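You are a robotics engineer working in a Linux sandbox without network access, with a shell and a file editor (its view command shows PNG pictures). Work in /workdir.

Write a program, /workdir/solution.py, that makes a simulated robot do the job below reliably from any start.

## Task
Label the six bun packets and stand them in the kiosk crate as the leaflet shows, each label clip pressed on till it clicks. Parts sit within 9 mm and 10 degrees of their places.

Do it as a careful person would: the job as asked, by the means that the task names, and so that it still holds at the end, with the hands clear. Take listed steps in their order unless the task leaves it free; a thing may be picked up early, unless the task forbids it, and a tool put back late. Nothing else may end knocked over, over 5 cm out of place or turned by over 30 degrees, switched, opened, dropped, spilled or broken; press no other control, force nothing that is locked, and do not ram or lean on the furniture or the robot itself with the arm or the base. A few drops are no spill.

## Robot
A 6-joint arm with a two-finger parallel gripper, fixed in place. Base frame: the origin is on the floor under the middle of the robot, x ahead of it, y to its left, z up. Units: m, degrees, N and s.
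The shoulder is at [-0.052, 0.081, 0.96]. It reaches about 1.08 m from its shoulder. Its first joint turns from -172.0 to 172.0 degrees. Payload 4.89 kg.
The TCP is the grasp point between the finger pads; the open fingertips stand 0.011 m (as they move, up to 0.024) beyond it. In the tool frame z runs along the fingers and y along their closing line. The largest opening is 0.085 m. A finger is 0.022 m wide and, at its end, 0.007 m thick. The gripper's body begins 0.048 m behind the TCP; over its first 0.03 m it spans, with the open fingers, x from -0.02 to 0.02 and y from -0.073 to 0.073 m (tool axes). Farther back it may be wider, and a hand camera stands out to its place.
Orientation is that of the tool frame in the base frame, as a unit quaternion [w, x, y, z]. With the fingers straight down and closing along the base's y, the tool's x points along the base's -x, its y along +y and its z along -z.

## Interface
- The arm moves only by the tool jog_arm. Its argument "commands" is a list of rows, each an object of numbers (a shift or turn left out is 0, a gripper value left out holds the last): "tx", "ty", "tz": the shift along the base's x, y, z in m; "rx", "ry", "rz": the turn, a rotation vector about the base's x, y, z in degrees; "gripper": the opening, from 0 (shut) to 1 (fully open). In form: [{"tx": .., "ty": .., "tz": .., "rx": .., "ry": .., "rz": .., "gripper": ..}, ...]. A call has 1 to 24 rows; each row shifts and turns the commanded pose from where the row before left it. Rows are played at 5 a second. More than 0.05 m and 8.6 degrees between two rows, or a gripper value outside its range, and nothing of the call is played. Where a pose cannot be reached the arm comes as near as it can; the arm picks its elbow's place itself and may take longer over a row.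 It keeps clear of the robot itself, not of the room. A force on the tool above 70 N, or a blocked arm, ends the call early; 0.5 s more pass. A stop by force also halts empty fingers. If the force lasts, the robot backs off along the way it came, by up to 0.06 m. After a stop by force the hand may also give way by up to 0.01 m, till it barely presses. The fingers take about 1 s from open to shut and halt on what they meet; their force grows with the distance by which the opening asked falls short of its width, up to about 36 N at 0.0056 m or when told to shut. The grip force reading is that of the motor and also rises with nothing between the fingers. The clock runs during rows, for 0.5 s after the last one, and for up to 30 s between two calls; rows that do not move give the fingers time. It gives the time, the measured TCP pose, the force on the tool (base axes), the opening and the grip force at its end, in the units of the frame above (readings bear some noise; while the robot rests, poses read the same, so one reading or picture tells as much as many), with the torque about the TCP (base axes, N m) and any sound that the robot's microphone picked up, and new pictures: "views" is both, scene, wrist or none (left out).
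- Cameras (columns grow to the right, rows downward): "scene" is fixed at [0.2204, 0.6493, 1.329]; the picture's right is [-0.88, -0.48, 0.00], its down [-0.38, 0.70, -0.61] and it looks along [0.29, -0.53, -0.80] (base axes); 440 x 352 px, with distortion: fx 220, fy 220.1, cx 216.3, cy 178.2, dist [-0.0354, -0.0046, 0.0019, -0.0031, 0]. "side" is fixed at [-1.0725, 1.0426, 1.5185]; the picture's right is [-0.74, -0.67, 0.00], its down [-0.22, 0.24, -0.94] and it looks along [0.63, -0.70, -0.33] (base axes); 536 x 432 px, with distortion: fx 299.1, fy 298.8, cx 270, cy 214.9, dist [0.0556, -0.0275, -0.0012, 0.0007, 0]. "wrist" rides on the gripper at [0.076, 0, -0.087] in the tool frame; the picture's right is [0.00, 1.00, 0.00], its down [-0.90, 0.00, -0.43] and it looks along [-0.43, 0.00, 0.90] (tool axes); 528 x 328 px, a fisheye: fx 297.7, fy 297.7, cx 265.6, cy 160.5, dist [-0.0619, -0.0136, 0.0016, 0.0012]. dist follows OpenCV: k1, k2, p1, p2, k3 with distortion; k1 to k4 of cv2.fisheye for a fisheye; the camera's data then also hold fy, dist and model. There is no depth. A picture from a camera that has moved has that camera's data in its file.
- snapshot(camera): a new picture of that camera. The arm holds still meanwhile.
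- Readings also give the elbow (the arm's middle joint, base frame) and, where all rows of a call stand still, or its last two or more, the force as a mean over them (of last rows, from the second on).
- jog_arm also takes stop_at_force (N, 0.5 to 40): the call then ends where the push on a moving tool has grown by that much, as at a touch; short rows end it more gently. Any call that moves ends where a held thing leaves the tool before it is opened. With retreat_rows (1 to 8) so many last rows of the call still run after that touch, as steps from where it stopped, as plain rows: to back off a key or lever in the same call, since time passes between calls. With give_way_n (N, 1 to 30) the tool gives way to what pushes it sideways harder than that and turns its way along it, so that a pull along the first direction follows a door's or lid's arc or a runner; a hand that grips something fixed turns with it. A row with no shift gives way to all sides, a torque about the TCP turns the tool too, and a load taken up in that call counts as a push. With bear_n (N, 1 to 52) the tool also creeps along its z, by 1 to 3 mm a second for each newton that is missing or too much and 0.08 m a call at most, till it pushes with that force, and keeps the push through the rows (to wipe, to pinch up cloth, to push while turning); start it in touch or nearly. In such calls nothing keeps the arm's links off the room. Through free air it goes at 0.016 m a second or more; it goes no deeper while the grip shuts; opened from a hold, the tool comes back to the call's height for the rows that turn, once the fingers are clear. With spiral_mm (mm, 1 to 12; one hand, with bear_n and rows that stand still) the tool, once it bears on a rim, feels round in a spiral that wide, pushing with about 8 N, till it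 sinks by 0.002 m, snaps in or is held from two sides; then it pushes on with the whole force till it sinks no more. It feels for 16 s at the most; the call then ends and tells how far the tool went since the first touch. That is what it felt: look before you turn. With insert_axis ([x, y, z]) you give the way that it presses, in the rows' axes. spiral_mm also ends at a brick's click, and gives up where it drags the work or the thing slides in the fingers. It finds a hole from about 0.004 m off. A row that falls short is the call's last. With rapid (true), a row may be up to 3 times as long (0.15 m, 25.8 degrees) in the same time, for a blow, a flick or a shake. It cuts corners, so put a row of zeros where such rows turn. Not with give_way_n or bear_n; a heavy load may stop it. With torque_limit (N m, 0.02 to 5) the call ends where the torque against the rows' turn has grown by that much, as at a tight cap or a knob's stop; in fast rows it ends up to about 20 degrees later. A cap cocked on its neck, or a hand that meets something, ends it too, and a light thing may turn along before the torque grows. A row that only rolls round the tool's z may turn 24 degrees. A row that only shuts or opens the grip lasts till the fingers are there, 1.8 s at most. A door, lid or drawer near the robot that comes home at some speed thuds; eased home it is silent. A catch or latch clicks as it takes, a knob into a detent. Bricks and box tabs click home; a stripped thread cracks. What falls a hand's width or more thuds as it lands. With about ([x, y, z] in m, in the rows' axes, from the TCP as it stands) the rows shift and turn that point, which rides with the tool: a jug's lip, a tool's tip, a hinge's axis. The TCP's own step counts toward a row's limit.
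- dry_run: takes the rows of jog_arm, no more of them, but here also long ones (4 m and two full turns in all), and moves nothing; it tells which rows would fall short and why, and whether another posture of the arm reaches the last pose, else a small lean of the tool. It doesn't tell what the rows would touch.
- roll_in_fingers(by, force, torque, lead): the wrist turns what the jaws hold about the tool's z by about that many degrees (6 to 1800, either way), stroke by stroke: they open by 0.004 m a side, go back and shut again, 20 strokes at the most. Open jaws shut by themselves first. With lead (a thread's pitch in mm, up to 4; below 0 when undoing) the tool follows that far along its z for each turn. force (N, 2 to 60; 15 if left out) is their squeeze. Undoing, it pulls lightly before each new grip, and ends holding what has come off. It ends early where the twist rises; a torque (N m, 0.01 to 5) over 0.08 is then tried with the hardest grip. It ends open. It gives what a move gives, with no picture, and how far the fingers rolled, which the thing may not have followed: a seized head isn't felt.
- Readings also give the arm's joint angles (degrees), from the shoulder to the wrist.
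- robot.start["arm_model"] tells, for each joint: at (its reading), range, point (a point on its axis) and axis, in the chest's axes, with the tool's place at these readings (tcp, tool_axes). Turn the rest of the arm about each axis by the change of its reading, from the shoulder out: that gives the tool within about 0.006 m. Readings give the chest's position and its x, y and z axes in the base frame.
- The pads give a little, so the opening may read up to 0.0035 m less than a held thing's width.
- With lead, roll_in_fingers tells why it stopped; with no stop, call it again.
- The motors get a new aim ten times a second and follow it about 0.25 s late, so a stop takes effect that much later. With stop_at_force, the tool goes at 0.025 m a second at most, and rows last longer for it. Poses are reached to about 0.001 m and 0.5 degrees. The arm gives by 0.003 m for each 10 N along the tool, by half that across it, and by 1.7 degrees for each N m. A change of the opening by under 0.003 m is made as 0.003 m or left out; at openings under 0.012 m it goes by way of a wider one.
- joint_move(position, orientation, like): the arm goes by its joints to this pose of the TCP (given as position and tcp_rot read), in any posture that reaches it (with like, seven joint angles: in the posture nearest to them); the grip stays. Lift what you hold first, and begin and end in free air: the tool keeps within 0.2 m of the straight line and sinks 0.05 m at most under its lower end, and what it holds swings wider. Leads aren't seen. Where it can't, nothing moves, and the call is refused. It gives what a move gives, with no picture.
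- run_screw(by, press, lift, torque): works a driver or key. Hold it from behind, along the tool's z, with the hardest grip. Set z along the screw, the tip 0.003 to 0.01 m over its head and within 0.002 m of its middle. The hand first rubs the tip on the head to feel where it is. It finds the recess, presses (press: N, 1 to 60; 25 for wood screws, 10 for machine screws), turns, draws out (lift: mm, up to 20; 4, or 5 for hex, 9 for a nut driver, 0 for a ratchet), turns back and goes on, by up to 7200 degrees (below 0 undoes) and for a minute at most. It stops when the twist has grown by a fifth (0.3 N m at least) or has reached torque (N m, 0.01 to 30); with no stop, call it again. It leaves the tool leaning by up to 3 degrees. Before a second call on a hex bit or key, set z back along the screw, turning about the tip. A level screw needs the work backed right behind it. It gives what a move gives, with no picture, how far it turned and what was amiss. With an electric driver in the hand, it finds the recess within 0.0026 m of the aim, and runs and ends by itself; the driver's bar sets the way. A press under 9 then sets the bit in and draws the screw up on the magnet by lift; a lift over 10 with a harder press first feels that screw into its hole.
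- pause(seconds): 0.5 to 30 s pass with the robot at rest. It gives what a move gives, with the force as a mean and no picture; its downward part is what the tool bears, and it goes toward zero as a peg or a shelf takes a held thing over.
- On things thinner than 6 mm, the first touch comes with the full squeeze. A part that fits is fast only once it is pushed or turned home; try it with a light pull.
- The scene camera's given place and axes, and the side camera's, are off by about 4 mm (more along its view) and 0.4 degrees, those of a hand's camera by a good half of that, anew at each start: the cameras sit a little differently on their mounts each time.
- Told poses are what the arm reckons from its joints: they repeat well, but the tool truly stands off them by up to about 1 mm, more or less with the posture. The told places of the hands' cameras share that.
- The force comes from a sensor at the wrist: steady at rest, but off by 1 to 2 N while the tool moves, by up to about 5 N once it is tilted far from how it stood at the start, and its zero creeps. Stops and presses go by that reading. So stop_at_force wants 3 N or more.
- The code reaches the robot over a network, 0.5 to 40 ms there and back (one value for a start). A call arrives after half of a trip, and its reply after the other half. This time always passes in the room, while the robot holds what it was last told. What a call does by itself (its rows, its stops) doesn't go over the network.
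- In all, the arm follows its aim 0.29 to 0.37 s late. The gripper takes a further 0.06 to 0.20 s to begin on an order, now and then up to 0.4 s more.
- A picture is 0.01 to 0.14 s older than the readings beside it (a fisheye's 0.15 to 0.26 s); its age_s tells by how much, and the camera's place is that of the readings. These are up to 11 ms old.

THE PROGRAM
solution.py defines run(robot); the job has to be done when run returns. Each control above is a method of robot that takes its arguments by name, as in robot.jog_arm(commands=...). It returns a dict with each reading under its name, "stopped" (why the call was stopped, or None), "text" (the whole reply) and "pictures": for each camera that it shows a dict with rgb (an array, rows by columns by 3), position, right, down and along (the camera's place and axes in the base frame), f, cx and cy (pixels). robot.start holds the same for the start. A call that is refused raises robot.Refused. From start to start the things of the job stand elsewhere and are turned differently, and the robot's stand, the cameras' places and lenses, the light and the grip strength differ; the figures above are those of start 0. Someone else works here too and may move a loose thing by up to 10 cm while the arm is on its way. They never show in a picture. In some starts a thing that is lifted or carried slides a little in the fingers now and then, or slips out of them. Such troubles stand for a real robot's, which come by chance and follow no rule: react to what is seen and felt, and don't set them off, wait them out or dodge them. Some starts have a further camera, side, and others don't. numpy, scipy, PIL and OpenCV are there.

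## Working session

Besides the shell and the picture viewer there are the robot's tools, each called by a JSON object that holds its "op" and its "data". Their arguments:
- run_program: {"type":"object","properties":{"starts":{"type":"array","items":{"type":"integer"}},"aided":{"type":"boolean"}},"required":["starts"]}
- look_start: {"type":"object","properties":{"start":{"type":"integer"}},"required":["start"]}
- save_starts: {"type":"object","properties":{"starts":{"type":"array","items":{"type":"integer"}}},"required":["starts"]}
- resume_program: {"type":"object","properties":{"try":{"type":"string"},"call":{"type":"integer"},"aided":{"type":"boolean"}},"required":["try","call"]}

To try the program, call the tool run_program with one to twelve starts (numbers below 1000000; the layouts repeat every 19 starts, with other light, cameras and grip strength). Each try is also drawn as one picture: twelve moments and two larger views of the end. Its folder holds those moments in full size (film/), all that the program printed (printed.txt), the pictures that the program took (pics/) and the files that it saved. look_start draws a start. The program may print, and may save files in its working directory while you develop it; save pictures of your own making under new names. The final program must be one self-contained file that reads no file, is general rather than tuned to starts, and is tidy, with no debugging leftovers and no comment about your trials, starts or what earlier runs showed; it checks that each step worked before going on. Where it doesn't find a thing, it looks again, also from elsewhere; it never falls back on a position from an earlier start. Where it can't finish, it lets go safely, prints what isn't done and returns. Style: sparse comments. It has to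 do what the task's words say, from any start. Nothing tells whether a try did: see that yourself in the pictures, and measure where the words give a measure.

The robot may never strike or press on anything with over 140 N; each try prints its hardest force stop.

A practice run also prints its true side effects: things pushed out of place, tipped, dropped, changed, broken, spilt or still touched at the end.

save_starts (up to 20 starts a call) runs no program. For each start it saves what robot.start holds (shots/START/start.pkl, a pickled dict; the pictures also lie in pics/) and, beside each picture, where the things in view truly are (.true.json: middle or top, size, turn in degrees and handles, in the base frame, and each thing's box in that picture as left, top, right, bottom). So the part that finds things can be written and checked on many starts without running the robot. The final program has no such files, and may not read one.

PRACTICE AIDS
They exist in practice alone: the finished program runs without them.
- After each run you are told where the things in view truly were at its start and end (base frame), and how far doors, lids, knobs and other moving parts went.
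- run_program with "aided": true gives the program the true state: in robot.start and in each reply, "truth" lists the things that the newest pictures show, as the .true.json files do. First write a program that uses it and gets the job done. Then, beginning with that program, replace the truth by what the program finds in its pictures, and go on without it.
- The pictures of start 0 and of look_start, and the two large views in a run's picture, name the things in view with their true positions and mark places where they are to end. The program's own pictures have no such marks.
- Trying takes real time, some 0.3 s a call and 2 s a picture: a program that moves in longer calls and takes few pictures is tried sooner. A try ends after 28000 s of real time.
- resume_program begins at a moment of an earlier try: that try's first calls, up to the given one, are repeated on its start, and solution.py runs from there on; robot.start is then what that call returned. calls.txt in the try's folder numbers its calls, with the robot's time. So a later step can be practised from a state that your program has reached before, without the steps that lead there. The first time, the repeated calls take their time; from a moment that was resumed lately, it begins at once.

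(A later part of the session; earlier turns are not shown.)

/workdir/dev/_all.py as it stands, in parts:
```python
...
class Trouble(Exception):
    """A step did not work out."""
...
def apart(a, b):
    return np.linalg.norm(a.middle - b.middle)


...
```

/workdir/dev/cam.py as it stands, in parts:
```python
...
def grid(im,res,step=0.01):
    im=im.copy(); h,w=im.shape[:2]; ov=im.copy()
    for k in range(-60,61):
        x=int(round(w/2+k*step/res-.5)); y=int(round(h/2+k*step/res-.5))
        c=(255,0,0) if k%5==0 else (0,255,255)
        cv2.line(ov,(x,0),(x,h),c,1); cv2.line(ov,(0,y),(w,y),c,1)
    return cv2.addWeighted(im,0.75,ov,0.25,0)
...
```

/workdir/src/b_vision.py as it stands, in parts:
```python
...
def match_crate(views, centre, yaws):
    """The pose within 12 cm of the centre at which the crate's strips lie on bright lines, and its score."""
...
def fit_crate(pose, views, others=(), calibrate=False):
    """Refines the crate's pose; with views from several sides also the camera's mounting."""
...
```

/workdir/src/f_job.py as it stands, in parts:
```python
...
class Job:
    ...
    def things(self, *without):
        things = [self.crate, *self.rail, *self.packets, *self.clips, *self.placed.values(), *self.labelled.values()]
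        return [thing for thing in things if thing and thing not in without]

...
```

```bash
cd /workdir && cat src/b_vision.py
```

```text
# ---------------------------------------------------------------- pictures

# Weight, then mean, spread and correlations of log(R/G), log(B/G) and log brightness, all
# relative to the table top.
COLOURS = (
    ('table', 1.5, (0.00, 0.00, -0.01), (0.045, 0.025, 0.20), (0.16, -0.12, 0.02)),
    ('grey', 0.7, (0.14, 0.12, -0.97), (0.036, 0.057, 0.56), (0.17, 0.29, 0.49)),
    ('grey', 0.7, (0.13, 0.04, -0.34), (0.028, 0.032, 0.28), (0.39, 0.16, 0.36)),
    ('paper', 1.0, (0.20, 0.17, 0.70), (0.020, 0.028, 0.22), (-0.17, -0.23, 0.20)),
    ('pink', 1.0, (0.39, 0.25, 0.63), (0.077, 0.024, 0.11), (0.18, -0.27, 0.10)),
    ('wood', 0.6, (0.44, -0.25, -0.25), (0.057, 0.096, 0.31), (-0.88, -0.57, 0.60)),
    ('wood', 0.5, (0.38, -0.15, 0.32), (0.029, 0.055, 0.22), (-0.65, -0.57, 0.23)),
    ('wood', 0.1, (0.31, -0.02, 0.05), (0.035, 0.050, 0.28), (-0.60, 0.00, 0.00)),
    ('cocoa', 0.4, (0.28, -0.01, -0.70), (0.075, 0.040, 0.18), (-0.03, 0.00, 0.35)),
    ('cocoa', 0.7, (0.43, -0.02, -0.52), (0.069, 0.085, 0.23), (-0.54, -0.42, 0.51)),
    ('sugared', 0.2, (0.24, 0.01, -0.04), (0.028, 0.034, 0.21), (-0.23, -0.01, 0.32)),
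    ('sugared', 0.3, (0.26, 0.02, 0.25), (0.028, 0.045, 0.22), (-0.69, -0.38, 0.56)),
    ('sugared', 0.5, (0.25, 0.06, 0.62), (0.025, 0.045, 0.18), (-0.74, -0.39, 0.41)),
    ('golden', 0.6, (0.54, -0.49, -0.37), (0.075, 0.205, 0.19), (-0.76, 0.12, -0.21)),
    ('golden', 0.4, (0.61, -0.43, -0.12), (0.045, 0.144, 0.17), (-0.72, -0.48, 0.51)),
    ('red', 1.0, (1.06, 0.23, -0.19), (0.235, 0.149, 0.30), (0.79, -0.32, 0.16)),
    ('green', 1.0, (-0.43, -0.28, -0.24), (0.155, 0.102, 0.33), (0.73, 0.50, 0.85)),
    ('blue', 1.0, (-0.14, 0.64, -0.05), (0.110, 0.105, 0.31), (-0.86, 0.44, -0.19)),
)


def colour_features(rgb):
    logs = np.log(cv2.GaussianBlur(rgb.astype(np.float32), (0, 0), 0.8) + 10)
    red, green, blue = np.moveaxis(logs, -1, 0)
    return np.stack([red - green, blue - green, logs.mean(-1)], -1)


def table_colour(features):
    a, b, light = np.moveaxis(features, -1, 0)
    greenish = (a < -0.09) & (a > -0.42) & (b < -0.08) & (b > -0.45) & (light > 4.15)
    return np.median(features[greenish], 0) if greenish.mean() > 0.03 else None


def classify(features, expected):
    odds = {}
    for name, weight, mean, spread, (ab, al, bl) in COLOURS:
        cov = np.outer(spread, spread) * np.array([[1, ab, al], [ab, 1, bl], [al, bl, 1]])
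        root = np.linalg.cholesky(np.linalg.inv(cov)).astype(np.float32)
        distance = (((features - np.float32(mean)) @ root) ** 2).sum(-1)
        odds[name] = odds.get(name, 0) + weight * np.prod(np.diag(root)) * (1 + distance / 6) ** -4.5
    for name, where in expected.items():
        odds[name] = odds[name] * np.where(where, 1, 0.002)
    total = sum(odds.values())
    chance = {name: (value / total).astype(np.float32) for name, value in odds.items()}
    for names, gap in ((BUN_KINDS, 3), (CLIP_KINDS, 9), (('paper',), 15)):
        for name in names:
            chance[name] = cv2.morphologyEx(chance[name], cv2.MORPH_CLOSE, np.ones((gap, gap), np.uint8))
    return chance


def outline(points, eye, rays):
    """Angle by which each ray passes outside the convex hull of the points (negative inside)."""
    sights = unit(points - eye)
    axis = unit(sights.mean(0))
    plane = np.linalg.svd(axis[None])[2][1:]
    flat = sights @ plane.T / np.maximum(sights @ axis, 0.02)[:, None]
    ring = sights[cv2.convexHull(flat.astype(np.float32), returnPoints=False)[:, 0]]
    normals = np.cross(ring, np.roll(ring, -1, 0))
    normals = unit(normals[np.linalg.norm(normals, axis=1) > 2e-4])
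    return (rays @ (normals * -np.sign(normals @ axis)[:, None]).T).max(-1)


def silhouette(thing, eye, rays):
    return np.min([outline(thing.pose(part), eye, rays) for part in thing.look], 0)


def entry(pose, part, eye, rays):
    """Distance along each ray to the part's bounding box."""
    start, along = pose.local(eye), rays @ pose.R + 1e-12
    return np.minimum((part.min(0) - start) / along, (part.max(0) - start) / along).max(-1)


class Lens:
    """The hand camera's fisheye, and what is learnt about its mounting and colour cast."""

    def __init__(self, picture):
        self.f = np.array([picture['f'], picture.get('fy', picture['f'])])
        self.c = np.array([picture['cx'], picture['cy']])
        self.k = np.append(np.asarray(picture['dist'], float)[3::-1], 1.0)
        self.size = np.array(picture['rgb'].shape[1::-1])
        flat = (np.dstack(np.meshgrid(*map(np.arange, self.size))) - self.c) / self.f
        angle = radius = np.linalg.norm(flat, axis=-1, keepdims=True) + 1e-9
        for _ in range(12):
            angle = radius / np.polyval(self.k, angle ** 2)
        self.rays = np.dstack([flat / radius * np.sin(angle), np.cos(angle)])
        self.lit = radius[..., 0] < 0.95
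        self.mount = Pose()
        self.cast = np.float32([-0.22, -0.23, 4.7])

    def project(self, points):
        radius = np.hypot(points[..., 0], points[..., 1]) + 1e-12
        angle = np.minimum(np.arctan2(radius, points[..., 2]), 1.5)
        scale = angle * np.polyval(self.k, angle ** 2) / radius
        return points[..., :2] * scale[..., None] * self.f + self.c


class View:
    def __init__(self, picture, lens, hand, opening, zones):
        u, _, vt = np.linalg.svd(np.array([picture[k] for k in ('right', 'down', 'along')]).T)
        self.told, self.lens, self.hand = Pose(picture['position'], u @ vt), lens, hand
        self.rgb = np.asarray(picture['rgb'])
        self.light = np.log(cv2.GaussianBlur(self.rgb[..., 0].astype(np.float32), (0, 0), 0.7) + 10)
        features = colour_features(self.rgb)
        cast = table_colour(features)
        if cast is not None:
            lens.cast = cast
        self.features = features - lens.cast
        self.expect(zones)
        self.clear = lens.lit.copy()
        corners = [self.project(hand(dense(part))) for part in finger_shape(opening)]
        fingers = np.zeros(self.clear.shape, np.uint8)
        for pixels in corners:
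            cv2.fillConvexPoly(fingers, cv2.convexHull(pixels.round().astype(np.int32)), 1)
        self.clear &= cv2.dilate(fingers, np.ones((7, 7), np.uint8)) == 0

    def expect(self, zones):
        """Sorts the pixels into colours; the zones tell where alone some of these can be."""
        rays = self.lens.rays @ self.camera.R.T
        expected = {name: outline(corners, self.camera.p, rays) < 0.015 for name, corners in zones.items()}
        self.chance = classify(self.features, expected)

    @property
    def camera(self):
        return self.told @ self.lens.mount

    def project(self, points):
        return self.lens.project(self.camera.local(points))

    def sample(self, image, points):
        pixels = self.project(points)
        return ndimage.map_coordinates(image.astype(np.float32), [pixels[..., 1], pixels[..., 0]], order=1)

    def hidden(self, things, rays, depths, kind=None):
        """Rays that meet one of the things before their depth, or any thing of the given kind."""
        eye = self.camera.p
        out = np.zeros(len(rays), bool)
        for thing in things:
            for part in thing.look:
                points = thing.pose(part)
                axis = unit(points.mean(0) - eye)
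                near = np.flatnonzero(rays @ axis > (unit(points - eye) @ axis).min() - 0.01)
                if len(near):
                    covers = outline(points, eye, rays[near]) < 2.5 / self.lens.f[0]
                    before = entry(thing.pose, part, eye, rays[near]) < depths[near]
                    out[near] |= covers & (before | (thing.kind == kind))
        return out


def dense(part):
    return np.vstack([part, ((part[:, None] + part[None]) / 2).reshape(-1, 3)])


# ---------------------------------------------------------------- fitting things to pictures

class Patch:
    """The pixels of one view in and around a thing that nothing else hides."""

    def __init__(self, view, thing, others, margin, stride):
        camera, self.f = view.camera, view.lens.f[0]
        pixels = view.project(thing.pose(np.vstack(thing.look)))
        low = np.clip(pixels.min(0) - margin - 3, 0, view.lens.size).astype(int)
        high = np.clip(pixels.max(0) + margin + 3, 0, view.lens.size).astype(int)
        window = np.s_[low[1]:high[1]:stride, low[0]:high[0]:stride]
        clear = view.clear[window]
        self.eye, self.stride = camera.p, stride
        self.rays, self.seen = view.lens.rays[window][clear] @ camera.R.T, view.chance[thing.kind][window][clear]
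        if len(self.seen):
            self.keep(self.distance(thing) < margin)
        centres = np.array([thing.pose(part.mean(0)) for part in thing.look]) - self.eye
        depths = np.linalg.norm(centres, axis=1)[np.argmax(self.rays @ unit(centres).T, 1)]
        self.keep(~view.hidden(others, self.rays, depths, thing.kind))

    def keep(self, chosen):
        self.rays, self.seen = self.rays[chosen], self.seen[chosen]

    def distance(self, thing):
        return silhouette(thing, self.eye, self.rays) * self.f


def patches(thing, views, others, margin, stride):
    found = (Patch(view, thing, others, margin, stride) for view in views)
    return [patch for patch in found if len(patch.seen) * stride ** 2 > 150]


# How far each of x, y, z (m) and the turns about them (rad) may move in a fit; 0 holds it.
STANDING = (0.02, 0.02, 0, 0, 0, 0.5)
LEANING = (0.02, 0.02, 0.004, 0.1, 0.05, 0.3)
IN_FINGERS = (0.02, 0, 0, 0, 0, 0)
ANY_WAY = (0.03, 0.03, 0.03, 0.6, 0.6, 0.6)


def fit(thing, views, others, freedom, blurs=(4.0, 2.0, 1.0)):
    """Moves the thing till its silhouette covers the pixels of its colour in all views."""
    basis = np.diag(freedom)[np.flatnonzero(freedom)]
    state = np.zeros(len(basis))

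    def posed(values):
        return thing.at(thing.pose.nudged(values @ basis))

    for blur in blurs:
        parts = patches(posed(state), views, others, 3 + 4 * blur, 1 + int(blur / 1.5))
        for part in parts:
            part.keep(part.distance(posed(state)) > -3 - 4 * blur)
        parts = [part for part in parts if len(part.seen)]
        if not parts:
            break
        seen = np.concatenate([part.seen for part in parts])

        def offsets(values):
            return np.concatenate([part.distance(posed(values)) for part in parts])

        for _ in range(6):
            distance = offsets(state)
            slopes = np.array([offsets(state + 0.01 * e) - distance for e in np.eye(len(state))]) / 0.01
            model = 1 / (1 + np.exp(np.clip(1.5 * distance / blur, -30, 30)))
            jacobian = slopes * (-1.5 / blur * model * (1 - model))
            step = np.linalg.solve(jacobian @ jacobian.T + 2 * np.eye(len(state)), jacobian @ (seen - model) - 2 * state)
            state = state + step
            if np.abs(step).max() < 0.004:
                break
    return posed(state)


def agreement(thing, views, others):
    """How well the silhouette matches its colour (0 to 1), and how many pixels of it show."""
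    inner, outer = [np.zeros(0)], [np.zeros(0)]
    for patch in patches(thing, views, others, 7, 1):
        distance = patch.distance(thing)
        inner.append(patch.seen[distance < -1.5])
        outer.append(patch.seen[distance > 2.5])
    inner, outer = np.concatenate(inner), np.concatenate(outer)
    if len(inner) < 40:
        return 0.0, 0
    return max(0.0, inner.mean() - outer.sum() / (len(outer) + 20)), len(inner)


def evidence(views, kind, points, others=()):
    """Mean chance that the views show the colour at the points."""
    flat = points.reshape(-1, 3)
    total, weight = np.zeros(len(flat)), np.full(len(flat), 0.3)
    for view in views:
        sights = flat - view.camera.p
        shows = view.sample(view.clear, flat)
        shows[view.hidden(others, unit(sights), np.linalg.norm(sights, axis=1) - 0.015, kind)] = 0
        total += shows * view.sample(cv2.GaussianBlur(view.chance[kind], (0, 0), 2), flat)
        weight += shows
    return (total / weight).reshape(points.shape[:-1])


def peaks(score, size, count):
    tops = np.argwhere((score == ndimage.maximum_filter(score, size)) & (score > 0))
    return [tuple(t) for t in sorted(tops, key=lambda t: -score[tuple(t)])[:count]]


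def level_grid(frame, xs, ys, z, step):
    x, y = np.meshgrid(np.arange(*xs, step), np.arange(*ys, step), indexing='ij')
    return frame(np.stack([x, y, np.full_like(x, z)], -1))


# ---------------------------------------------------------------- the crate

# Bright top faces of the rim and dividers: the axis they run along, offset, width, half length, height.
CRATE_STRIPS = (
    [(1, s * 0.1391, 0.012, 0.092, CRATE_RIM) for s in (-1, 1)]
    + [(0, s * 0.1042, 0.008, 0.13, CRATE_RIM) for s in (-1, 1)]
    + [(0, s * 0.036, 0.015, 0.12, DIVIDERS) for s in (-1, 1)]
    + [(1, 0.0, 0.01, 0.09, DIVIDERS)])


def match_crate(views, centre, yaws):
    """The pose within 12 cm of the centre at which the crate's strips lie on bright lines, and its score."""
    step, best = 0.0025, (0, None)
    for yaw in yaws:
        frame = upright((*centre[:2], TABLE_TOP), yaw)
        grids = {z: level_grid(frame, (-0.28, 0.28), (-0.25, 0.25), z, step) for z in (CRATE_RIM, DIVIDERS)}
        flats = {z: np.array([view.sample(np.where(view.clear, view.light, np.nan), grid) for view in views])
                 for z, grid in grids.items()}
        score = 0
        for along, offset, width, half, height in CRATE_STRIPS:
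            flat, beside = flats[height], int(round((width / 2 + 0.003) / step))
            ridge = np.minimum(*[flat - np.roll(flat, s * beside, 2 - along) for s in (-1, 1)])
            ridge = np.nansum(np.clip(ridge, -0.05, 0.2), 0) / (np.isfinite(ridge).sum(0) + 0.5)
            line = ndimage.uniform_filter1d(ridge, int(2 * half / step), along)
            score = score + np.roll(line, -int(round(offset / step)), 1 - along)
        score[np.linalg.norm((grids[DIVIDERS] - frame.p)[..., :2], axis=-1) > 0.125] = 0
        if score.max() > best[0]:
            best = score.max(), upright(grids[DIVIDERS].reshape(-1, 3)[score.argmax()] - DIVIDERS * Z, yaw)
    return best


def spot_crate(views):
    """The crate's rough pose: wood of its size with table around it, and with its rim and dividers."""
    grid = level_grid(Pose(), (-0.8, 1.3), (-1.2, 1.3), TABLE_TOP + 0.05, 0.01)
    wood = ndimage.uniform_filter(evidence(views, 'wood', grid), 19)
    around = ndimage.uniform_filter(evidence(views, 'table', grid), 55)
    for spot in peaks((wood > 0.25) * wood * np.minimum(around, 0.3), 30, 4):
        score, pose = match_crate(views, grid[spot], bearing(grid[spot]) - np.arange(2, 180, 3))
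        print('spot', grid[spot], score)
        if score > 0.4:
            return fit_crate(pose, views)[0]
    return None


def strip_middles(view, pose, others, reach):
    """Points on the crate's strips, their sideways direction, and the pixels where their middles show."""
    step, found = 0.00025, []
    for along, offset, width, half, height in CRATE_STRIPS:
        side = np.eye(3)[1 - along]
        line = np.linspace(-half, half, 18)[:, None] * np.eye(3)[along] + offset * side + height * Z
        shifts = np.arange(-reach - width / 2, reach + width / 2 + step / 2, step)
        across = pose(line[:, None] + shifts[:, None] * side)
        slope = ndimage.gaussian_filter1d(view.sample(view.light, across), 2, axis=1, order=1) / step
        gap = int(round(width / step))
        rise, fall = np.maximum(slope[:, :-gap], 0), np.maximum(-slope[:, gap:], 0)
        score = np.sqrt((rise + 4) * (fall + 4))
        best = score.argmax(1)
        sights = pose(line) - view.camera.p
        depths = np.linalg.norm(sights, axis=1) - 0.012
        good = (view.sample(view.clear, across).min(1) > 0.99) & (score.max(1) > 22)
        good &= ~view.hidden([*others, Thing('wood', pose, CRATE_SHAPE[:4])], unit(sights), depths)
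        middles = line + (shifts[best] + width / 2)[:, None] * side
        found.append((line[good], np.tile(side, (good.sum(), 1)), view.project(pose(middles[good]))))
    return [np.vstack(column) for column in zip(*found)]


def fit_crate(pose, views, others=(), calibrate=False):
    """Refines the crate's pose; with views from several sides also the camera's mounting."""
    lens = views[0].lens
    spread = np.array([0.05, 0.05, 0.0002, 0.2, 0.002, 0.002, 0.004] + [0.004] * 3)
    if not calibrate:
        spread = np.array([0.05, 0.05, 1e-5, 0.2])
    misses = np.zeros(0)
    for reach in (0.012, 0.007, 0.004, 0.003):
        marks = [strip_middles(view, pose, others, reach) for view in views]
        across = []
        for view, (points, sides, _) in zip(views, marks):
            along = unit(view.project(pose(points + 0.001 * np.cross(Z, sides))) - view.project(pose(points)))
            across.append(along[:, ::-1] * (1, -1))

        def unpack(values):
            v = values * spread
            return pose.nudged([*v[:3], 0, 0, v[3]]), Pose().nudged(v[4:]) if calibrate else lens.mount

        def residuals(values):
            crate, mount = unpack(values)
            errors = [((lens.project((view.told @ mount).local(crate(points))) - pixels) * normal).sum(1)
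                      for view, (points, _, pixels), normal in zip(views, marks, across)]
            return np.concatenate(errors + [values])

        result = least_squares(residuals, np.zeros(len(spread)), loss='cauchy', f_scale=100 * reach + 0.2)
        pose, lens.mount = unpack(result.x)
        misses = np.abs(result.fun[:-len(spread)])
    return pose, int((misses < 1.0).sum()), len(misses)
```

```bash
cd /workdir && cat src/bb_find.py src/c_reach.py
```

```text
# ---------------------------------------------------------------- finding packets and clips

def apart(a, b):
    return np.linalg.norm(a.middle - b.middle)


def guesses(kind, views, others, frame, xs, ys, heights, reach, step):
    """Upright poses at which the views show the colour at the given heights and out to both ends."""
    layers = [evidence(views, kind, level_grid(frame, xs, ys, z, step), others) for z in heights]
    column = np.prod(layers, 0) ** (1 / len(layers))
    yaws = np.arange(0, 180, 10)
    scores = []
    for yaw in yaws:
        ends = [ndimage.shift(column, s * reach / step * direction(yaw)[:2], order=1) for s in (-1, 1)]
        scores.append(np.sqrt(ends[0] * ends[1]) * (0.7 + 0.3 * column))
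    score, best = np.max(scores, 0), np.argmax(scores, 0)
    grid = level_grid(frame, xs, ys, 0, step)
    return [upright(grid[spot], frame.yaw + yaws[best[spot]])
            for spot in peaks(score * (score > 0.3), int(0.04 / step) | 1, 5)]


def settle(things, views, fixed, freedom):
    """Fits each thing in turn, the others hiding parts of it."""
    things = list(things)
    for i, thing in enumerate(things):
        things[i] = fit(thing, views, fixed + things[:i] + things[i + 1:], freedom)
    return things


def find_packets(views, frame, wanted, known):
    """Standing packets around the frame, beside the known things; wanted tells how many of each kind."""
    found = []
    for _ in range(3):
        rated = []
        for kind in set(wanted):
            if wanted.count(kind) > sum(packet.kind == kind for packet in found):
                others = known + found
                for pose in guesses(kind, views, others, frame, (-0.62, 0.45), (-0.33, 0.26), (0.035, 0.085), 0.029, 0.006):
                    packet = fit(Thing(kind, pose), views, others, STANDING, (5.0, 2.5))
                    match, pixels = agreement(packet, views, others)
                    if match > 0.4 and pixels > 500:
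                        rated.append((match, packet))
        for _, packet in sorted(rated, key=lambda pair: -pair[0]):
            room = wanted.count(packet.kind) - sum(other.kind == packet.kind for other in found)
            if room and all(apart(packet, other) > 0.042 for other in known + found):
                found.append(packet)
        found = settle(found, views, known, STANDING)
        found = [p for p in found if agreement(p, views, known + [q for q in found if q is not p])[0] > 0.5]
        if len(found) == len(wanted):
            break
    return found


def find_clips(views, frame, known):
    """Clips that stand on the rail in front of the crate."""
    found = []
    for kind in CLIP_KINDS:
        for pose in guesses(kind, views, known, frame, (-0.5, 0.42), (-0.36, 0.0), (0.027, 0.048), 0.022, 0.004):
            clip = fit(Thing(kind, pose.shifted(CLIP_ON_RAIL * Z)), views, known, STANDING)
            if agreement(clip, views, known)[0] > 0.75 and all(apart(clip, other) > 0.04 for other in found):
                found.append(clip.at(facing(clip.pose, frame)))
    return found


def find_leaflet(views, frame, known):
    tries = [fit(Thing('paper', frame @ Pose((0, y, 0)), [LEAFLET_FACE]), views, known, (0.05, 0.02, 0, 0, 0, 0.1), (12, 6, 3))
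             for y in (0.16, 0.21, 0.26)]
    return max(tries, key=lambda leaflet: agreement(leaflet, views, known)[0])


def colour_zones(crate, leaflet):
    """Where colours are expected that buns could be mistaken for."""
    behind = crate(box((-0.35, 0.35), (0.12, 0.45), (0, 0.27)))
    return {'wood': crate(CRATE_SOLID), 'pink': crate(box((-0.95, -0.56), (-0.25, 0.4), (0, 0.02))),
            'paper': leaflet.pose(np.vstack([LEAFLET_FACE, LEAFLET_FACE * (1, 1, 0)])) if leaflet else behind}


def facing(pose, frame):
    """The pose or its half turn, whichever has its x along the frame's."""
    return pose if pose.R[:, 0] @ frame.R[:, 0] > 0 else pose @ HALF_TURN


# ---------------------------------------------------------------- the arm's geometry

SHOULDER = np.array([0.06, 0.0, 0.96])
UPPER_ARM, FOREARM, WRIST_SIDE, WRIST_OUT, HAND_LENGTH = 0.425, 0.392, 0.134, 0.1, 0.242
JOINT_LOW = np.radians([-165, -90, 10, -60, 25, -172])
JOINT_HIGH = np.radians([165, 107, 158, 268, 155, 172])
LONGEST = 0.8132


def dot(a, b):
    return (a * b).sum(-1)


def arm_plane(swing):
    ahead = np.stack([np.cos(swing), np.sin(swing), 0 * swing], -1)
    return ahead, np.cross(Z, ahead)


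def solve_joints(p, R):
    """Joint angles for tool positions and axes (elbow up), and the shift that they are beyond reach."""
    along = R[..., 2]
    wrist = p - HAND_LENGTH * along - SHOULDER
    span = np.maximum(np.hypot(wrist[..., 0], wrist[..., 1]), WRIST_SIDE)
    swing = np.arctan2(wrist[..., 1], wrist[..., 0]) - np.arcsin(WRIST_SIDE / span)
    ahead, left = arm_plane(swing)
    out = unit(np.cross(along, left))
    end = wrist - WRIST_OUT * out
    x, z = dot(end, ahead), end[..., 2]
    elbow = np.arccos(np.clip((x * x + z * z - UPPER_ARM ** 2 - FOREARM ** 2) / (2 * UPPER_ARM * FOREARM), -1, 1))
    lift = np.arctan2(x, z) - np.arctan2(FOREARM * np.sin(elbow), UPPER_ARM + FOREARM * np.cos(elbow))
    bend = lift + elbow + np.pi / 2 - np.arctan2(dot(out, ahead), out[..., 2])
    lean = np.arccos(np.clip(dot(along, left), -1, 1))
    spin = np.arctan2(dot(out, R[..., 1]), -dot(out, R[..., 0]))
    joints = np.stack([swing, lift, elbow, bend, lean, spin], -1)
    beyond = np.maximum(x - np.sqrt(np.maximum(LONGEST ** 2 - z * z, 0)), 0)
    return joints, beyond[..., None] * ahead


def in_range(joints):
    return ((joints > JOINT_LOW) & (joints < JOINT_HIGH)).all(-1)


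def arm_balls(joints):
    """Centres of balls that cover the forearm and the wrist."""
    swing, lift, elbow, bend = np.moveaxis(joints, -1, 0)[:4]
    ahead, left = arm_plane(swing)

    def in_plane(angle):
        return np.sin(angle)[..., None] * ahead + np.cos(angle)[..., None] * Z

    forearm, out = in_plane(lift + elbow), in_plane(lift + elbow + np.pi / 2 - bend)
    end = SHOULDER + UPPER_ARM * in_plane(lift) + FOREARM * forearm
    return np.stack([end - back * forearm for back in (0.06, 0.12, 0.18, 0.25)]
                    + [end + side * left for side in (-0.015, 0.035, 0.085)]
                    + [end + WRIST_SIDE * left + far * out for far in (-0.015, 0.045, 0.11)], -2)


def edges(part, spacing=0.012):
    low, high = part.min(0), part.max(0)
    ticks = [np.linspace(a, b, 2 + int((b - a) / spacing)) for a, b in zip(low, high)]
    ends = list(zip(low, high))
    return np.vstack([box(*ends[:i], ticks[i], *ends[i + 1:]) for i in range(3)])


def distances(points, things):
    least = np.full(points.shape[:-1], 0.2)
    for thing in things:
        local = thing.pose.local(points)
        for part in thing.bulk:
            out = np.maximum(part.min(0) - local, local - part.max(0))
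            least = np.minimum(least, np.sqrt(dot(np.maximum(out, 0), out)) + np.minimum(out.max(-1), 0))
    return least


class Body:
    """The hand at some opening, and what it holds, as balls in the tool frame."""

    def __init__(self, opening, load=None):
        half, tip = opening / 2, fingertip(opening)
        balls = [(0, 0, -z, 0.046) for z in (0.13, 0.18, 0.225, 0.26)]
        for s in (-1, 1):
            balls += [(x, s * (half + 0.0045), tip - z, 0.005) for x in (-0.007, 0, 0.007) for z in (0.004, 0.014, 0.026)]
            balls += [(0, s * (half + 0.014), tip - 0.044, 0.016), (0, s * (half / 2 + 0.03), tip - 0.068, 0.021),
                      (0, s * 0.02, -0.09, 0.04), (0.085, s * 0.012, -0.105, 0.03)]
        if load:
            balls += [(*point, 0) for part in load.bulk for point in load.pose(edges(part))]
        self.centres, self.radii = np.array(balls)[:, :3], np.array(balls)[:, 3]

    def placed(self, p, R, joints):
        arm = arm_balls(joints)
        centres = np.concatenate([p[:, None] + self.centres @ R.transpose(0, 2, 1), arm], 1)
        return centres, np.append(self.radii, [0.046] * arm.shape[1])

    def lowest(self, p, R):
        centres, radii = self.placed(p, R, solve_joints(p, R)[0])
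        return (centres[..., 2] - radii).min(1)

    def gaps(self, p, R, things):
        """Least distance to the things at each of the tool poses."""
        centres, radii = self.placed(p, R, solve_joints(p, R)[0])
        return (distances(centres, things) - radii).min(1)


class Way:
    """A dense run of tool poses, drawn in toward the shoulder where the arm is too short."""

    def __init__(self, p, R):
        self.p, self.R = p, R
        for _ in range(3):
            joints, beyond = solve_joints(self.p, R)
            self.p = self.p - beyond
        self.drawn_in = np.abs(self.p - p).max()
        self.possible = in_range(joints[1:]).all() and np.abs(np.diff(joints, axis=0)).max() < 0.6

    def __getitem__(self, i):
        return Pose(self.p[i], self.R[i])

    def gaps(self, body, things):
        return body.gaps(self.p, self.R, things)


def shares(distance, angle):
    return np.linspace(0, 1, 2 + int(max(distance / 0.012, angle / 0.04)))[:, None]


def straight(a, b):
    s = shares(np.linalg.norm(b.p - a.p), np.linalg.norm(a.turn_to(b)))
    return Way(a.p + s * (b.p - a.p), Rotation.from_rotvec(s * a.turn_to(b)).as_matrix() @ a.R)


def sweep(a, b, long_way, body, floor):
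    """Round the shoulder from a to b, turning about the upright, with all of the body above the floor."""
    spin = np.radians(wrap(bearing(b.R[:, 1]) - bearing(a.R[:, 1])))
    spin -= long_way * np.sign(spin) * 2 * np.pi
    rest = Rotation.from_matrix(turn(Z, -np.degrees(spin)) @ b.R @ a.R.T).as_rotvec()
    s = shares(1.1 * np.linalg.norm(b.p - a.p), abs(spin) + np.linalg.norm(rest))
    R = (Rotation.from_rotvec(s * spin * Z) * Rotation.from_rotvec(s * rest)).as_matrix() @ a.R
    ends = np.array([(np.hypot(*d[:2]), np.radians(bearing(d)), d[2]) for d in (a.p - SHOULDER, b.p - SHOULDER)])
    radius, angle, height = (ends[0] + s * (ends[1] - ends[0])).T
    p = SHOULDER + np.stack([radius * np.cos(angle), radius * np.sin(angle), height], 1)
    return Way(p + np.maximum(floor - body.lowest(p, R), 0)[:, None] * Z, R)


def route(start, goal, body, things):
    """Up, across above all standing packets, and down; None if no such way is clear."""

    def raised(pose, floor):
        return pose.shifted(max(0, floor - body.lowest(pose.p[None], pose.R[None])[0]) * Z)

    def nearer(pose, radius):
        out = (pose.p - SHOULDER) * (1, 1, 0)
        return pose.shifted(-unit(out) * max(0, np.linalg.norm(out) - radius))

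    def clear(way, margin, *ends):
        gaps = way.gaps(body, things)
        return way.possible and gaps.min() > min([margin] + [gaps[end] - 0.004 for end in ends])

    for height, radius in ((0.195, 1.2), (0.195, 0.82), (0.23, 0.72), (0.28, 0.55)):
        floor = TABLE_TOP + height
        up, down = straight(start, raised(start, floor)), straight(raised(goal, floor), goal)
        if not (clear(up, 0.008, 0) and clear(down, 0.008, -1)):
            return None
        a, b = nearer(up[-1], radius), nearer(down[0], radius)
        inward, outward = straight(up[-1], a), straight(b, down[0])
        if clear(inward, 0.02, 0) and clear(outward, 0.02, -1):
            for long_way in (0, 1):
                across = sweep(a, b, long_way, body, floor)
                if across.possible and clear(across, 0.02, 0, -1):
                    return [up, inward, across, outward, down]
    return None
```

```bash
cd /workdir && cat src/d_arm.py src/e_plan.py
```

```text
# ---------------------------------------------------------------- moving the arm

def row(shift=(0, 0, 0), rotation=(0, 0, 0)):
    return dict(zip(('tx', 'ty', 'tz', 'rx', 'ry', 'rz'), map(float, [*shift, *np.degrees(rotation)])))


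class Arm:
    def __init__(self, robot):
        self.robot, self.lens = robot, None
        self.note(robot.start)

    def note(self, reply):
        w, *xyz = reply['tcp_rot']
        self.pose = Pose(reply['position'], Rotation.from_quat([*xyz, w]).as_matrix())
        self.opening = float(np.clip(reply['grip_width'], 0, FULL_OPENING))
        self.force = np.array(reply.get('mean force') or reply['wrist_force'], float)
        self.stopped, self.text = reply.get('stopped'), reply.get('text', '')

    def play(self, rows, **options):
        """Plays the rows; False if they were cut short."""
        for i in range(0, len(rows), 24):
            self.note(self.robot.jog_arm(commands=rows[i:i + 24], **options))
            if self.stopped:
                return False
        return True

    def grip(self, opening):
        self.play([dict(row(), gripper=opening / FULL_OPENING), row()])

    def follow(self, ways, stride=3, **options):
        rows, last = [], self.pose
        for way in ways:
            if np.linalg.norm(way.p[-1] - last.p) + np.linalg.norm(last.turn_to(way[-1])) < 0.0003:
                continue
            for i in [*range(stride, len(way.p) - 1, stride), -1]:
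                shift, rotation = way.p[i] - last.p, last.turn_to(way[i])
                parts = 1 + int(max(np.linalg.norm(shift) / 0.048, np.linalg.norm(rotation) / 0.145))
                rows += [row(shift / parts, rotation / parts)] * parts
                last = way[i]
            rows.append(row())
        return self.play(rows, **options)

    def move(self, goal, **options):
        return self.follow([straight(self.pose, goal)], stride=1, **options)

    def trim(self, goal):
        for _ in range(2):
            if np.linalg.norm(goal.p - self.pose.p) > 0.0006 or np.linalg.norm(self.pose.turn_to(goal)) > 0.005:
                self.move(goal)

    def look(self, zones):
        self.play([row()])
        picture = self.robot.snapshot(camera='wrist')['pictures']['wrist']
        self.lens = self.lens or Lens(picture)
        return View(picture, self.lens, self.pose, self.opening, zones)


# ---------------------------------------------------------------- choosing grips

NARROW, WIDE = 0.034, 0.07
HOVER, CELL_RISE = 0.045, 0.075


def top_grip(top, depth, pitch, offset=0.0, heading=0.0):
    """Tool pose for a pinch of a thin upright part, in that part's frame."""
    axes = hand_axes(heading, pitch)
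    tips = np.array([offset, 0, top - depth + 0.009 * abs(np.sin(np.radians(pitch)))])
    return Pose(tips - fingertip(0.003) * axes[:, 2], axes)


def fin_grip(pitch, offset, skew=0.0):
    return top_grip(PACKET_TOP, 0.024, pitch, offset, skew)


def rate(poses, body, things, rise):
    """A cost for each tool pose: it should be well clear of things and able to rise straight up."""
    p, R = np.array([pose.p for pose in poses]), np.array([pose.R for pose in poses])
    joints, beyond = solve_joints(p, R)
    usable = in_range(joints) & ~beyond.any(1) & (np.abs(joints[:, 5]) < JOINT_HIGH[5] - 0.05)
    costs = np.full(len(p), np.inf)
    p, R = p[usable], R[usable]
    gaps = body.gaps(p, R, things)
    drawn_in = np.linalg.norm(solve_joints(p + rise * Z, R)[1], axis=1)
    costs[usable] = np.where(gaps > 0.004, 1500 * np.maximum(0.014 - gaps, 0) + 400 * drawn_in, np.inf)
    return costs


def ranked(costs, count):
    order = np.argsort(costs, axis=None)[:count]
    return [np.unravel_index(i, costs.shape) for i in order if np.isfinite(costs.flat[i])]


class Transfer:
    """Where the hand takes a thing, how it then holds it, and where it sets it down."""

    def __init__(self, thing, pick, grip, place, opening, cost):
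        self.thing, self.pick, self.grip, self.place = thing, pick, grip, place
        self.opening, self.cost = opening, cost
        self.load = thing.at(grip.inv())

    def clear(self, others, rise):
        hover, above = self.pick.shifted(HOVER * Z), (self.place @ self.grip).shifted(rise * Z)
        down, into = straight(hover, self.pick), straight(above, self.place @ self.grip)
        return (down.possible and into.possible and into.drawn_in < 0.0005
                and down.gaps(Body(self.opening), others + [self.thing]).min() > 0.003
                and route(self.pick, above, Body(0.005, self.load), others) is not None)


def plan_into_cell(packet, cell, others):
    """Straight from the table into the cell, with as little tilt as reach and neighbours allow."""
    kinds = list(itertools.product(range(-35, 36, 5), (0, -0.015, 0.015)))
    grips = [fin_grip(*kind) for kind in kinds]
    starts, ends = (packet.pose, packet.pose @ HALF_TURN), (cell, cell @ HALF_TURN)
    picks = [rate([start @ grip for grip in grips], Body(NARROW), others + [packet], 0.06) for start in starts]
    places = [rate([end @ grip for grip in grips], Body(NARROW), others, 0.1) for end in ends]
    costs = np.array(picks)[:, None] + places + [abs(pitch) * 0.5 + abs(offset) * 500 for pitch, offset in kinds]
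    for i, j, k in ranked(costs, 25):
        plan = Transfer(packet, starts[i] @ grips[k], grips[k], ends[j], NARROW, costs[i, j, k])
        if plan.clear(others, CELL_RISE):
            return plan
    return None


def plan_aside(packet, spots, others):
    """To a free spot nearer by. Where the fin can't be reached squarely, the shutting fingers turn it."""
    kinds = list(itertools.product(range(-60, 61, 5), (0, -0.015, 0.015, -0.03, 0.03), range(-56, 57, 4)))
    starts = (packet.pose, packet.pose @ HALF_TURN)
    picks = [[start @ fin_grip(*kind) for kind in kinds] for start in starts]
    costs = np.array([rate(poses, Body(WIDE), others + [packet], 0.06) for poses in picks])
    costs += [abs(pitch) * 0.25 + abs(offset) * 300 + abs(skew) for pitch, offset, skew in kinds]
    for i, k in ranked(costs, 60):
        grip = fin_grip(*kinds[k][:2])
        load = packet.at(grip.inv())
        if Body(0.003, load).gaps(picks[i][k].p[None], picks[i][k].R[None], others)[0] < swept_gap(packet, others):
            continue
        ends = [spot @ flip for spot, _ in spots for flip in (Pose(), HALF_TURN)]
        rated = rate([end @ grip for end in ends], Body(NARROW), others, 0.1) + np.repeat([c for _, c in spots], 2)
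        for (j,) in ranked(rated, 4):
            plan = Transfer(packet, picks[i][k], grip, ends[j], WIDE, costs[i, k])
            if plan.clear(others, HOVER):
                return plan
    return None


def swept_gap(packet, others):
    """The gap that a packet has to keep as it turns: a little less than it has now, or 5 mm."""
    corners = packet.pose(np.vstack([edges(part) for part in packet.bulk]))
    return min(0.005, distances(corners, others).min() - 0.008)


def plan_clip(clip, seat, others):
    """The clip keeps the side that faces the front."""
    kinds = list(itertools.product(range(-35, 36, 5), (0, -0.01, 0.01), (0, 180)))
    grips = [top_grip(0, 0.019, *kind) for kind in kinds]
    costs = (rate([clip.pose @ grip for grip in grips], Body(NARROW), others, 0.06)
             + rate([seat @ grip for grip in grips], Body(NARROW), others, 0.06)
             + [abs(pitch) * 0.5 + abs(offset) * 900 for pitch, offset, _ in kinds])
    for (k,) in ranked(costs, 25):
        plan = Transfer(clip, clip.pose @ grips[k], grips[k], seat, NARROW, costs[k])
        if plan.clear(others, HOVER):
            return plan
    return None
```

```bash
cd /workdir && cat src/f_job.py dev/z_debug.py dev/mk.py
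```

```text
# ---------------------------------------------------------------- the job

# Camera positions about the crate, with the heading relative to its y and the pitch.
SURVEY = (((0.08, -0.14, 0.38), 40, 5), ((0.12, -0.2, 0.41), -15, 20), ((0.0, -0.2, 0.41), 0, 8),
          ((-0.05, -0.3, 0.31), 0, 0), ((-0.28, -0.2, 0.41), 0, 15), ((-0.15, -0.08, 0.38), -70, 5))


def fixtures(crate):
    """Room kept free for the tray rack and the label feeder."""
    return Thing('grey', crate, [box((0.4, 1.0), (0.02, 0.7), (-0.5, 1.2)),
                                 box((-0.61, -0.46), (-0.125, 0.025), (0, 0.08))])


def leaflet_bulk(pose):
    return Thing('paper', pose @ Pose(R=turn(X, -35)), [box((-0.215, 0.215), (0, 0.2), (0, 0.335))])


class Job:
    def __init__(self, robot):
        self.arm = Arm(robot)
        self.crate, self.load = None, None
        self.fixtures, self.rail, self.packets, self.clips = [], [], [], []
        self.placed, self.labelled = {}, {}
        self.zones, self.views = {}, []

    def things(self, *without):
        things = [self.crate, *self.rail, *self.packets, *self.clips, *self.placed.values(), *self.labelled.values()]
        return [thing for thing in things if thing and thing not in without]

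    def obstacles(self, *without):
        return self.things(*without) + self.fixtures

    def cell(self, key):
        return self.crate.pose @ Pose((*key, CRATE_FLOOR))

    # ---- looking

    def go(self, goal):
        ways = route(self.arm.pose, goal, Body(self.arm.opening, self.load), self.obstacles())
        if ways is None:
            raise Trouble('no clear way')
        if not self.arm.follow(ways) or np.linalg.norm(self.arm.pose.p - ways[-1].p[-1]) > 0.01:
            raise Trouble('the arm did not arrive')

    def look_from(self, eye, heading, pitch):
        axes = hand_axes(heading, pitch)
        self.go(Pose(eye - axes @ LENS, axes))
        return self.arm.look(self.zones)

    def look_at_crate(self, eye, heading, pitch):
        return self.look_from(self.crate.pose(eye), self.crate.pose.yaw + 90 + heading, pitch)

    def locate_crate(self):
        views = []
        for heading in (55, 15, 90, -25, 35, 125, -60):
            views.append(self.look_from(0.42 * direction(heading) + 1.22 * Z, heading, 22))
            pose = spot_crate(views) if len(views) > 1 else None
            if pose:
                self.crate = Thing('wood', pose, CRATE_SHAPE)
                self.fixtures = [fixtures(pose), leaflet_bulk(pose @ Pose((0, 0.15, 0)))]
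                self.zones = colour_zones(pose, None)
                return
        raise Trouble('the crate is not in sight')

    def survey(self):
        self.arm.grip(FULL_OPENING)
        views = self.views = [self.look_at_crate(*place) for place in SURVEY]
        first = not self.rail
        pose, _, _ = fit_crate(self.crate.pose, views, self.things(self.crate), calibrate=first)
        self.crate = self.crate.at(pose)
        known = [self.crate, *self.placed.values(), *self.labelled.values()]
        self.leaflet = find_leaflet(views, pose, known)
        self.fixtures[1], self.zones = leaflet_bulk(self.leaflet.pose), colour_zones(pose, self.leaflet)
        for view in views:
            view.expect(self.zones)
        self.clips = find_clips(views, pose, known)
        if self.clips:
            spots = np.array([clip.pose.p for clip in self.clips])
            along = upright((*spots.mean(0)[:2], TABLE_TOP), bearing(sum(clip.pose.R[:, 0] for clip in self.clips)))
            self.rail = self.rail or [Thing('cocoa', along, RAIL_SHAPE, RAIL_SHAPE)]
        wanted = [kind for kind, _, y in ORDER for x in COLUMNS if (x, y) not in self.placed]
        self.packets = find_packets(views, pose, wanted, known + self.rail + self.clips)

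    def check(self, thing, view):
        """The standing thing's pose by a fresh view; Trouble if it is not where it was."""
        others = self.things(thing)
        if thing in self.placed.values():
            others.append(Thing(thing.kind, thing.pose, LOWER_BUNS))
            thing = Thing(thing.kind, thing.pose, UPPER_BUNS)
        now = fit(thing, [view], others, STANDING)
        if agreement(now, [view], others)[0] < 0.45 or apart(now, thing) > 0.012:
            raise Trouble(f'a {thing.kind} thing has moved')
        return now.pose

    def free_spots(self, packet):
        """Places on the bare table within easy reach, each with a cost."""
        grid = level_grid(self.crate.pose, (-0.7, 0.4), (-0.3, 0.35), 0, 0.01)
        bare = ndimage.uniform_filter(evidence(self.views, 'table', grid, self.things()), 15)
        grid, bare = grid[::2, ::2].reshape(-1, 3), bare[::2, ::2].ravel()
        room = np.min([distances(grid + z * Z, self.obstacles(packet)) for z in (0.01, 0.05)], 0)
        far = np.linalg.norm((grid - SHOULDER)[:, :2], axis=1)
        costs = 500 * np.maximum(0.11 - room, 0) + 40 * (1 - bare) + 200 * np.maximum(far - 0.83, 0)
        costs[(room < 0.075) | (bare < 0.7) | (far > 0.93)] = np.inf
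        return [(upright(grid[i], bearing(grid[i] - SHOULDER) + angle), costs[i] + abs(angle) * 0.05)
                for i in ranked(costs, 60) for angle in (-30, 0, 30)]

    # ---- handling

    def take(self, plan, widths):
        """Looks once more from just above, pinches the thing and lifts it a little."""
        arm, thing = self.arm, plan.thing
        arm.grip(plan.opening)
        self.go(plan.pick.shifted(HOVER * Z))
        pose = self.check(thing, arm.look(self.zones))
        pick = pose @ thing.pose.inv() @ plan.pick
        thing.pose = pose
        arm.move(pick.shifted(HOVER * Z))
        if not arm.move(pick, stop_at_force=5):
            arm.move(arm.pose.shifted(HOVER * Z))
            raise Trouble('the fingers met something')
        arm.trim(pick)
        arm.grip(0)
        if not widths[0] < arm.opening < widths[1]:
            arm.grip(plan.opening)
            raise Trouble('the grip missed')
        self.load = plan.load
        self.packets = [other for other in self.packets if other is not thing]
        self.clips = [other for other in self.clips if other is not thing]

    def held(self, view):
        """The load's pose in the fingers, as the view shows it."""
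        seen = fit(self.load.at(view.hand @ self.load.pose), [view], [], IN_FINGERS)
        return view.hand.inv() @ seen.pose

    def lower(self, depth, force=4):
        """Straight down till a touch; returns how far the tool went."""
        top, steps = self.arm.pose.p[2], int(np.ceil(depth / 0.003))
        self.arm.play([row(-depth / steps * Z)] * steps, stop_at_force=force)
        return top - self.arm.pose.p[2]

    def let_go(self):
        thing = self.load.at(self.arm.pose @ self.load.pose)
        self.arm.grip(0.026)
        self.load = None
        self.arm.move(self.arm.pose.shifted(HOVER * Z))
        return thing

    def set_down(self, place, rise):
        goal = place @ self.load.pose.inv()
        self.arm.trim(goal.shifted(rise * Z))
        if self.lower(rise + 0.012) < rise - 0.007:
            raise Trouble('the packet did not go all the way down')
        packet = self.let_go()
        return packet.at(upright((*packet.pose.p[:2], place.p[2]), packet.pose.yaw))

    def set_aside(self, packet):
        plan = plan_aside(packet, self.free_spots(packet), self.obstacles(packet))
        if plan:
            self.take(plan, FIN_WIDTHS)
            self.go((plan.place @ plan.grip).shifted(HOVER * Z))
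            self.held(self.arm.look(self.zones))
            self.packets.append(self.set_down(plan.place, HOVER))
        return bool(plan)

    def fill(self, key, kind):
        for _ in range(3):
            mine = [packet for packet in self.packets if packet.kind == kind]
            plans = [plan_into_cell(packet, self.cell(key), self.obstacles(packet)) for packet in mine]
            if any(plans):
                break
            if not any(self.set_aside(packet) for packet in mine):
                raise Trouble(f'no {kind} packet can be reached')
        plan = min(filter(None, plans), key=lambda plan: plan.cost)
        self.take(plan, FIN_WIDTHS)
        self.go((plan.place @ plan.grip).shifted(CELL_RISE * Z))
        self.held(self.arm.look(self.zones))
        packet = self.set_down(plan.place, CELL_RISE)
        self.placed[key] = packet.at(facing(packet.pose, self.crate.pose))

    def push(self, limit):
        """Presses down in small steps till the click, the force or the clip's sliding; then eases off."""
        arm, depth, clicked = self.arm, 0.0, False
        top, rest = arm.pose.p[2], arm.force[2]
        while not clicked and arm.force[2] - rest < limit and top - arm.pose.p[2] < 0.008 and depth < 0.04:
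            arm.play([row(-0.003 * Z), row(), row()])
            depth, clicked = depth + 0.003, 'snap' in arm.text or 'click' in arm.text
        arm.play([row((depth - top + arm.pose.p[2]) * Z), row()])
        return clicked

    def label(self, key, kind):
        arm, packet = self.arm, self.placed[key]
        arm.grip(FULL_OPENING)
        view = self.look_at_crate((key[0], key[1] - 0.19, 0.28), 0, 20)
        packet.pose = packet.pose @ Pose(packet.pose.local(self.check(packet, view).p) * X)
        seat = packet.pose @ Pose((0, 0, CLIP_HOME))
        plans = [plan_clip(clip, seat, self.obstacles(clip)) for clip in self.clips if clip.kind == kind]
        if not any(plans):
            raise Trouble(f'no {kind} clip can be reached')
        plan = min(filter(None, plans), key=lambda plan: plan.cost)
        self.take(plan, CLIP_WIDTHS)
        home = seat @ plan.grip
        self.go(home.shifted(HOVER * Z))
        self.held(arm.look(self.zones))
        arm.trim(home.shifted(HOVER * Z))
        if self.lower(HOVER - 0.004) < HOVER - 0.008:
            raise Trouble('the clip did not go over the fin')
        for shift in (0, 0.003, -0.003, 0.006, -0.006, 0.009, -0.009):
            arm.trim(home.shifted(shift * seat.R[:, 0] + 0.004 * Z))
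            if self.push(24):
                self.labelled[key] = self.let_go()
                return
        raise Trouble('the clip did not click')

    def work(self):
        self.locate_crate()
        self.survey()
        for packet in sorted(self.packets, key=lambda packet: np.linalg.norm(packet.pose.p - SHOULDER)):
            y = ORDER[BUN_KINDS.index(packet.kind)][2]
            if not any(plan_into_cell(packet, self.cell((x, y)), self.obstacles(packet)) for x in COLUMNS):
                self.set_aside(packet)
        for buns, colour, y in ORDER:
            for x in COLUMNS:
                self.fill((x, y), buns)
            for x in COLUMNS:
                self.label((x, y), colour)
        self.look_at_crate(*SURVEY[2])


def run(robot):
    try:
        Job(robot).work()
    except Trouble as trouble:
        print('Not done:', trouble)


# ======== DEBUG (development only)
import pickle as _pk, time as _tm
np.set_printoptions(precision=4, suppress=True, linewidth=200)
_LOG = open('log.txt', 'w'); _N = [0]; _TRUTH = [None]; _T = [0]; _JOB = [None]
def _log(*a): print(f'[{_T[0]:.0f}]', *a, file=_LOG, flush=True)
_std = ('time','position','tcp_rot','wrist_force','mean force','torque','grip_w','grasp_f','joint','elbow','chest','truth','picture')
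_note = Arm.note
def _n(self, reply):
    _note(self, reply); _T[0] = reply.get('time', 0)
    extra = [l for l in self.text.split('\n') if l and not l.startswith(_std)]
    extra = [l for l in extra if 'as much as was asked' not in l]
    if extra: _log('   reply', extra[:3], self.pose.p, self.force)
Arm.note = _n
class _R:
    def __init__(s, r): s.r = r; s.start = r.start
    def jog_arm(s, **k): return s.r.jog_arm(**k)
    def snapshot(s, **k):
        r = s.r.snapshot(**k); s.pic = r['pictures'][k['camera']]; _TRUTH[0] = r.get('truth'); return r
    def __getattr__(s, n): return getattr(s.r, n)
_look = Arm.look
def _l(self, zones):
    v = _look(self, zones); _N[0] += 1; j = _JOB[0]
    pz = lambda t: (t.kind, t.pose.p, t.pose.R, 'rail' if t in j.rail else '')
    _pk.dump(dict(pic=self.robot.pic, p=self.pose.p, R=self.pose.R, opening=self.opening, truth=_TRUTH[0], zones=zones,
                  mount=(self.lens.mount.p, self.lens.mount.R), cast=self.lens.cast, things=[pz(t) for t in j.things()], load=pz(j.load) if j.load else None), open(f'v{_N[0]:03d}.pkl', 'wb'))
    _log('   view', _N[0]); return v
Arm.look = _l
def _true(kind, pose):
    c = pose([0, 0, 0.079 if kind in BUN_KINDS else -0.015])
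    ts = [t for t in _TRUTH[0] or [] if t['name'].startswith(kind) and ('packet' in t['name'] or 'clip' in t['name'])]
    if not ts: return ''
    t = min(ts, key=lambda t: np.linalg.norm(t['centre'] - c))
    return f"true-est {((t['centre'] - c) @ pose.R * 1000).round(1)} yaw {wrap(t['yaw'] - pose.yaw, 180):.1f} tilt {t['tilt']}/{pose.tilt:.1f}"
def _d(a):
    if isinstance(a, Thing): return f'{a.kind}@{a.pose.p.round(3)}'
    if isinstance(a, Transfer): return f'{_d(a.thing)} tilt {Pose(R=a.grip.R @ np.diag([-1, 1, -1])).tilt:.0f} off {a.grip.p[0]:.3f} skew {wrap((a.pick @ a.load.pose).yaw - a.thing.pose.yaw, 180):.0f} cost {a.cost:.0f}'
    if isinstance(a, Pose): return str(a.p.round(4))
    if isinstance(a, View): return 'view'
    return str(a)
def _wrap(name, after=None):
    f = getattr(Job, name, None)
    if f is None: return
    def g(self, *a, **k):
        _JOB[0] = self; _log(name, *map(_d, a))
        try: r = f(self, *a, **k)
        except Trouble as e: _log('  !!', name, e); raise
        if after: _log('  ->', name, after(self, r, *a))
        return r
    setattr(Job, name, g)
def _held(j, r, v, *a):
    d = j.load.pose.inv() @ r
    return f'dev {(d.p*1000).round(1)} top {((d([0,0,.15])-[0,0,.15])*1000).round(1) if j.load.kind in BUN_KINDS else ""} rot {Rotation.from_matrix(d.R).as_rotvec(degrees=True).round(1)} | nominal: {_true(j.load.kind, v.hand @ j.load.pose)} | F {j.arm.force}'
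for _nm, _af in dict(locate_crate=None, survey=lambda j, r: f'{len(j.packets)} packets {len(j.clips)} clips crate {j.crate.pose.p} {j.crate.pose.yaw:.1f} mount {j.arm.lens.mount.p}',
                     check=lambda j, r, t, *a: f'moved {((r.p - t.pose.p) @ r.R * 1000).round(1)} {wrap(r.yaw - t.pose.yaw):.1f} {_true(t.kind, r)}',
                     take=lambda j, r, *a: f'width {j.arm.opening} F {j.arm.force}', held=_held, lower=lambda j, r, *a: f'{r:.4f} F {j.arm.force}',
                     set_aside=lambda j, r, *a: r, fill=None, label=None, push=lambda j, r, *a: f'{r} z {j.arm.pose.p[2]} F {j.arm.force}').items():
    _wrap(_nm, _af)
_run = run
def run(robot):
    _run(_R(robot)); _log('end')
import glob,sys
src=''.join(open(f).read() for f in sorted(glob.glob('/workdir/src/*.py')))
if 'final' not in sys.argv: src+=open('/workdir/dev/z_debug.py').read()
for a in sys.argv[1:]:
    if a.endswith('.py'): src+=open(a).read()
open('/workdir/solution.py','w').write(src); compile(src,'solution.py','exec'); print(len(src.splitlines()),'lines')
```

```bash
cd /workdir && python3 - <<'E'
import re
p='src/b_vision.py'; s=open(p).read()
s=s.replace("        print('spot', grid[spot], score)\n","")
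open(p,'w').write(s)
p='src/f_job.py'; s=open(p).read()
s=s.replace("""        pose, _, _ = fit_crate(self.crate.pose, views, self.things(self.crate), calibrate=first)
""","""        score, pose = match_crate(views, self.crate.pose.p, self.crate.pose.yaw + np.arange(-24, 25, 2))
        if score < 0.3:
            raise Trouble('the crate is not where it was')
        pose, _, _ = fit_crate(pose, views, self.things(self.crate), calibrate=first)
""")
s=s.replace("apart(now, thing) > 0.012","apart(now, thing) > 0.016")
s=s.replace("self.crate, self.load = None, None","self.crate, self.leaflet, self.load = None, None, None")
open(p,'w').write(s)
E
python3 dev/mk.py
```

```text
1251 lines
```

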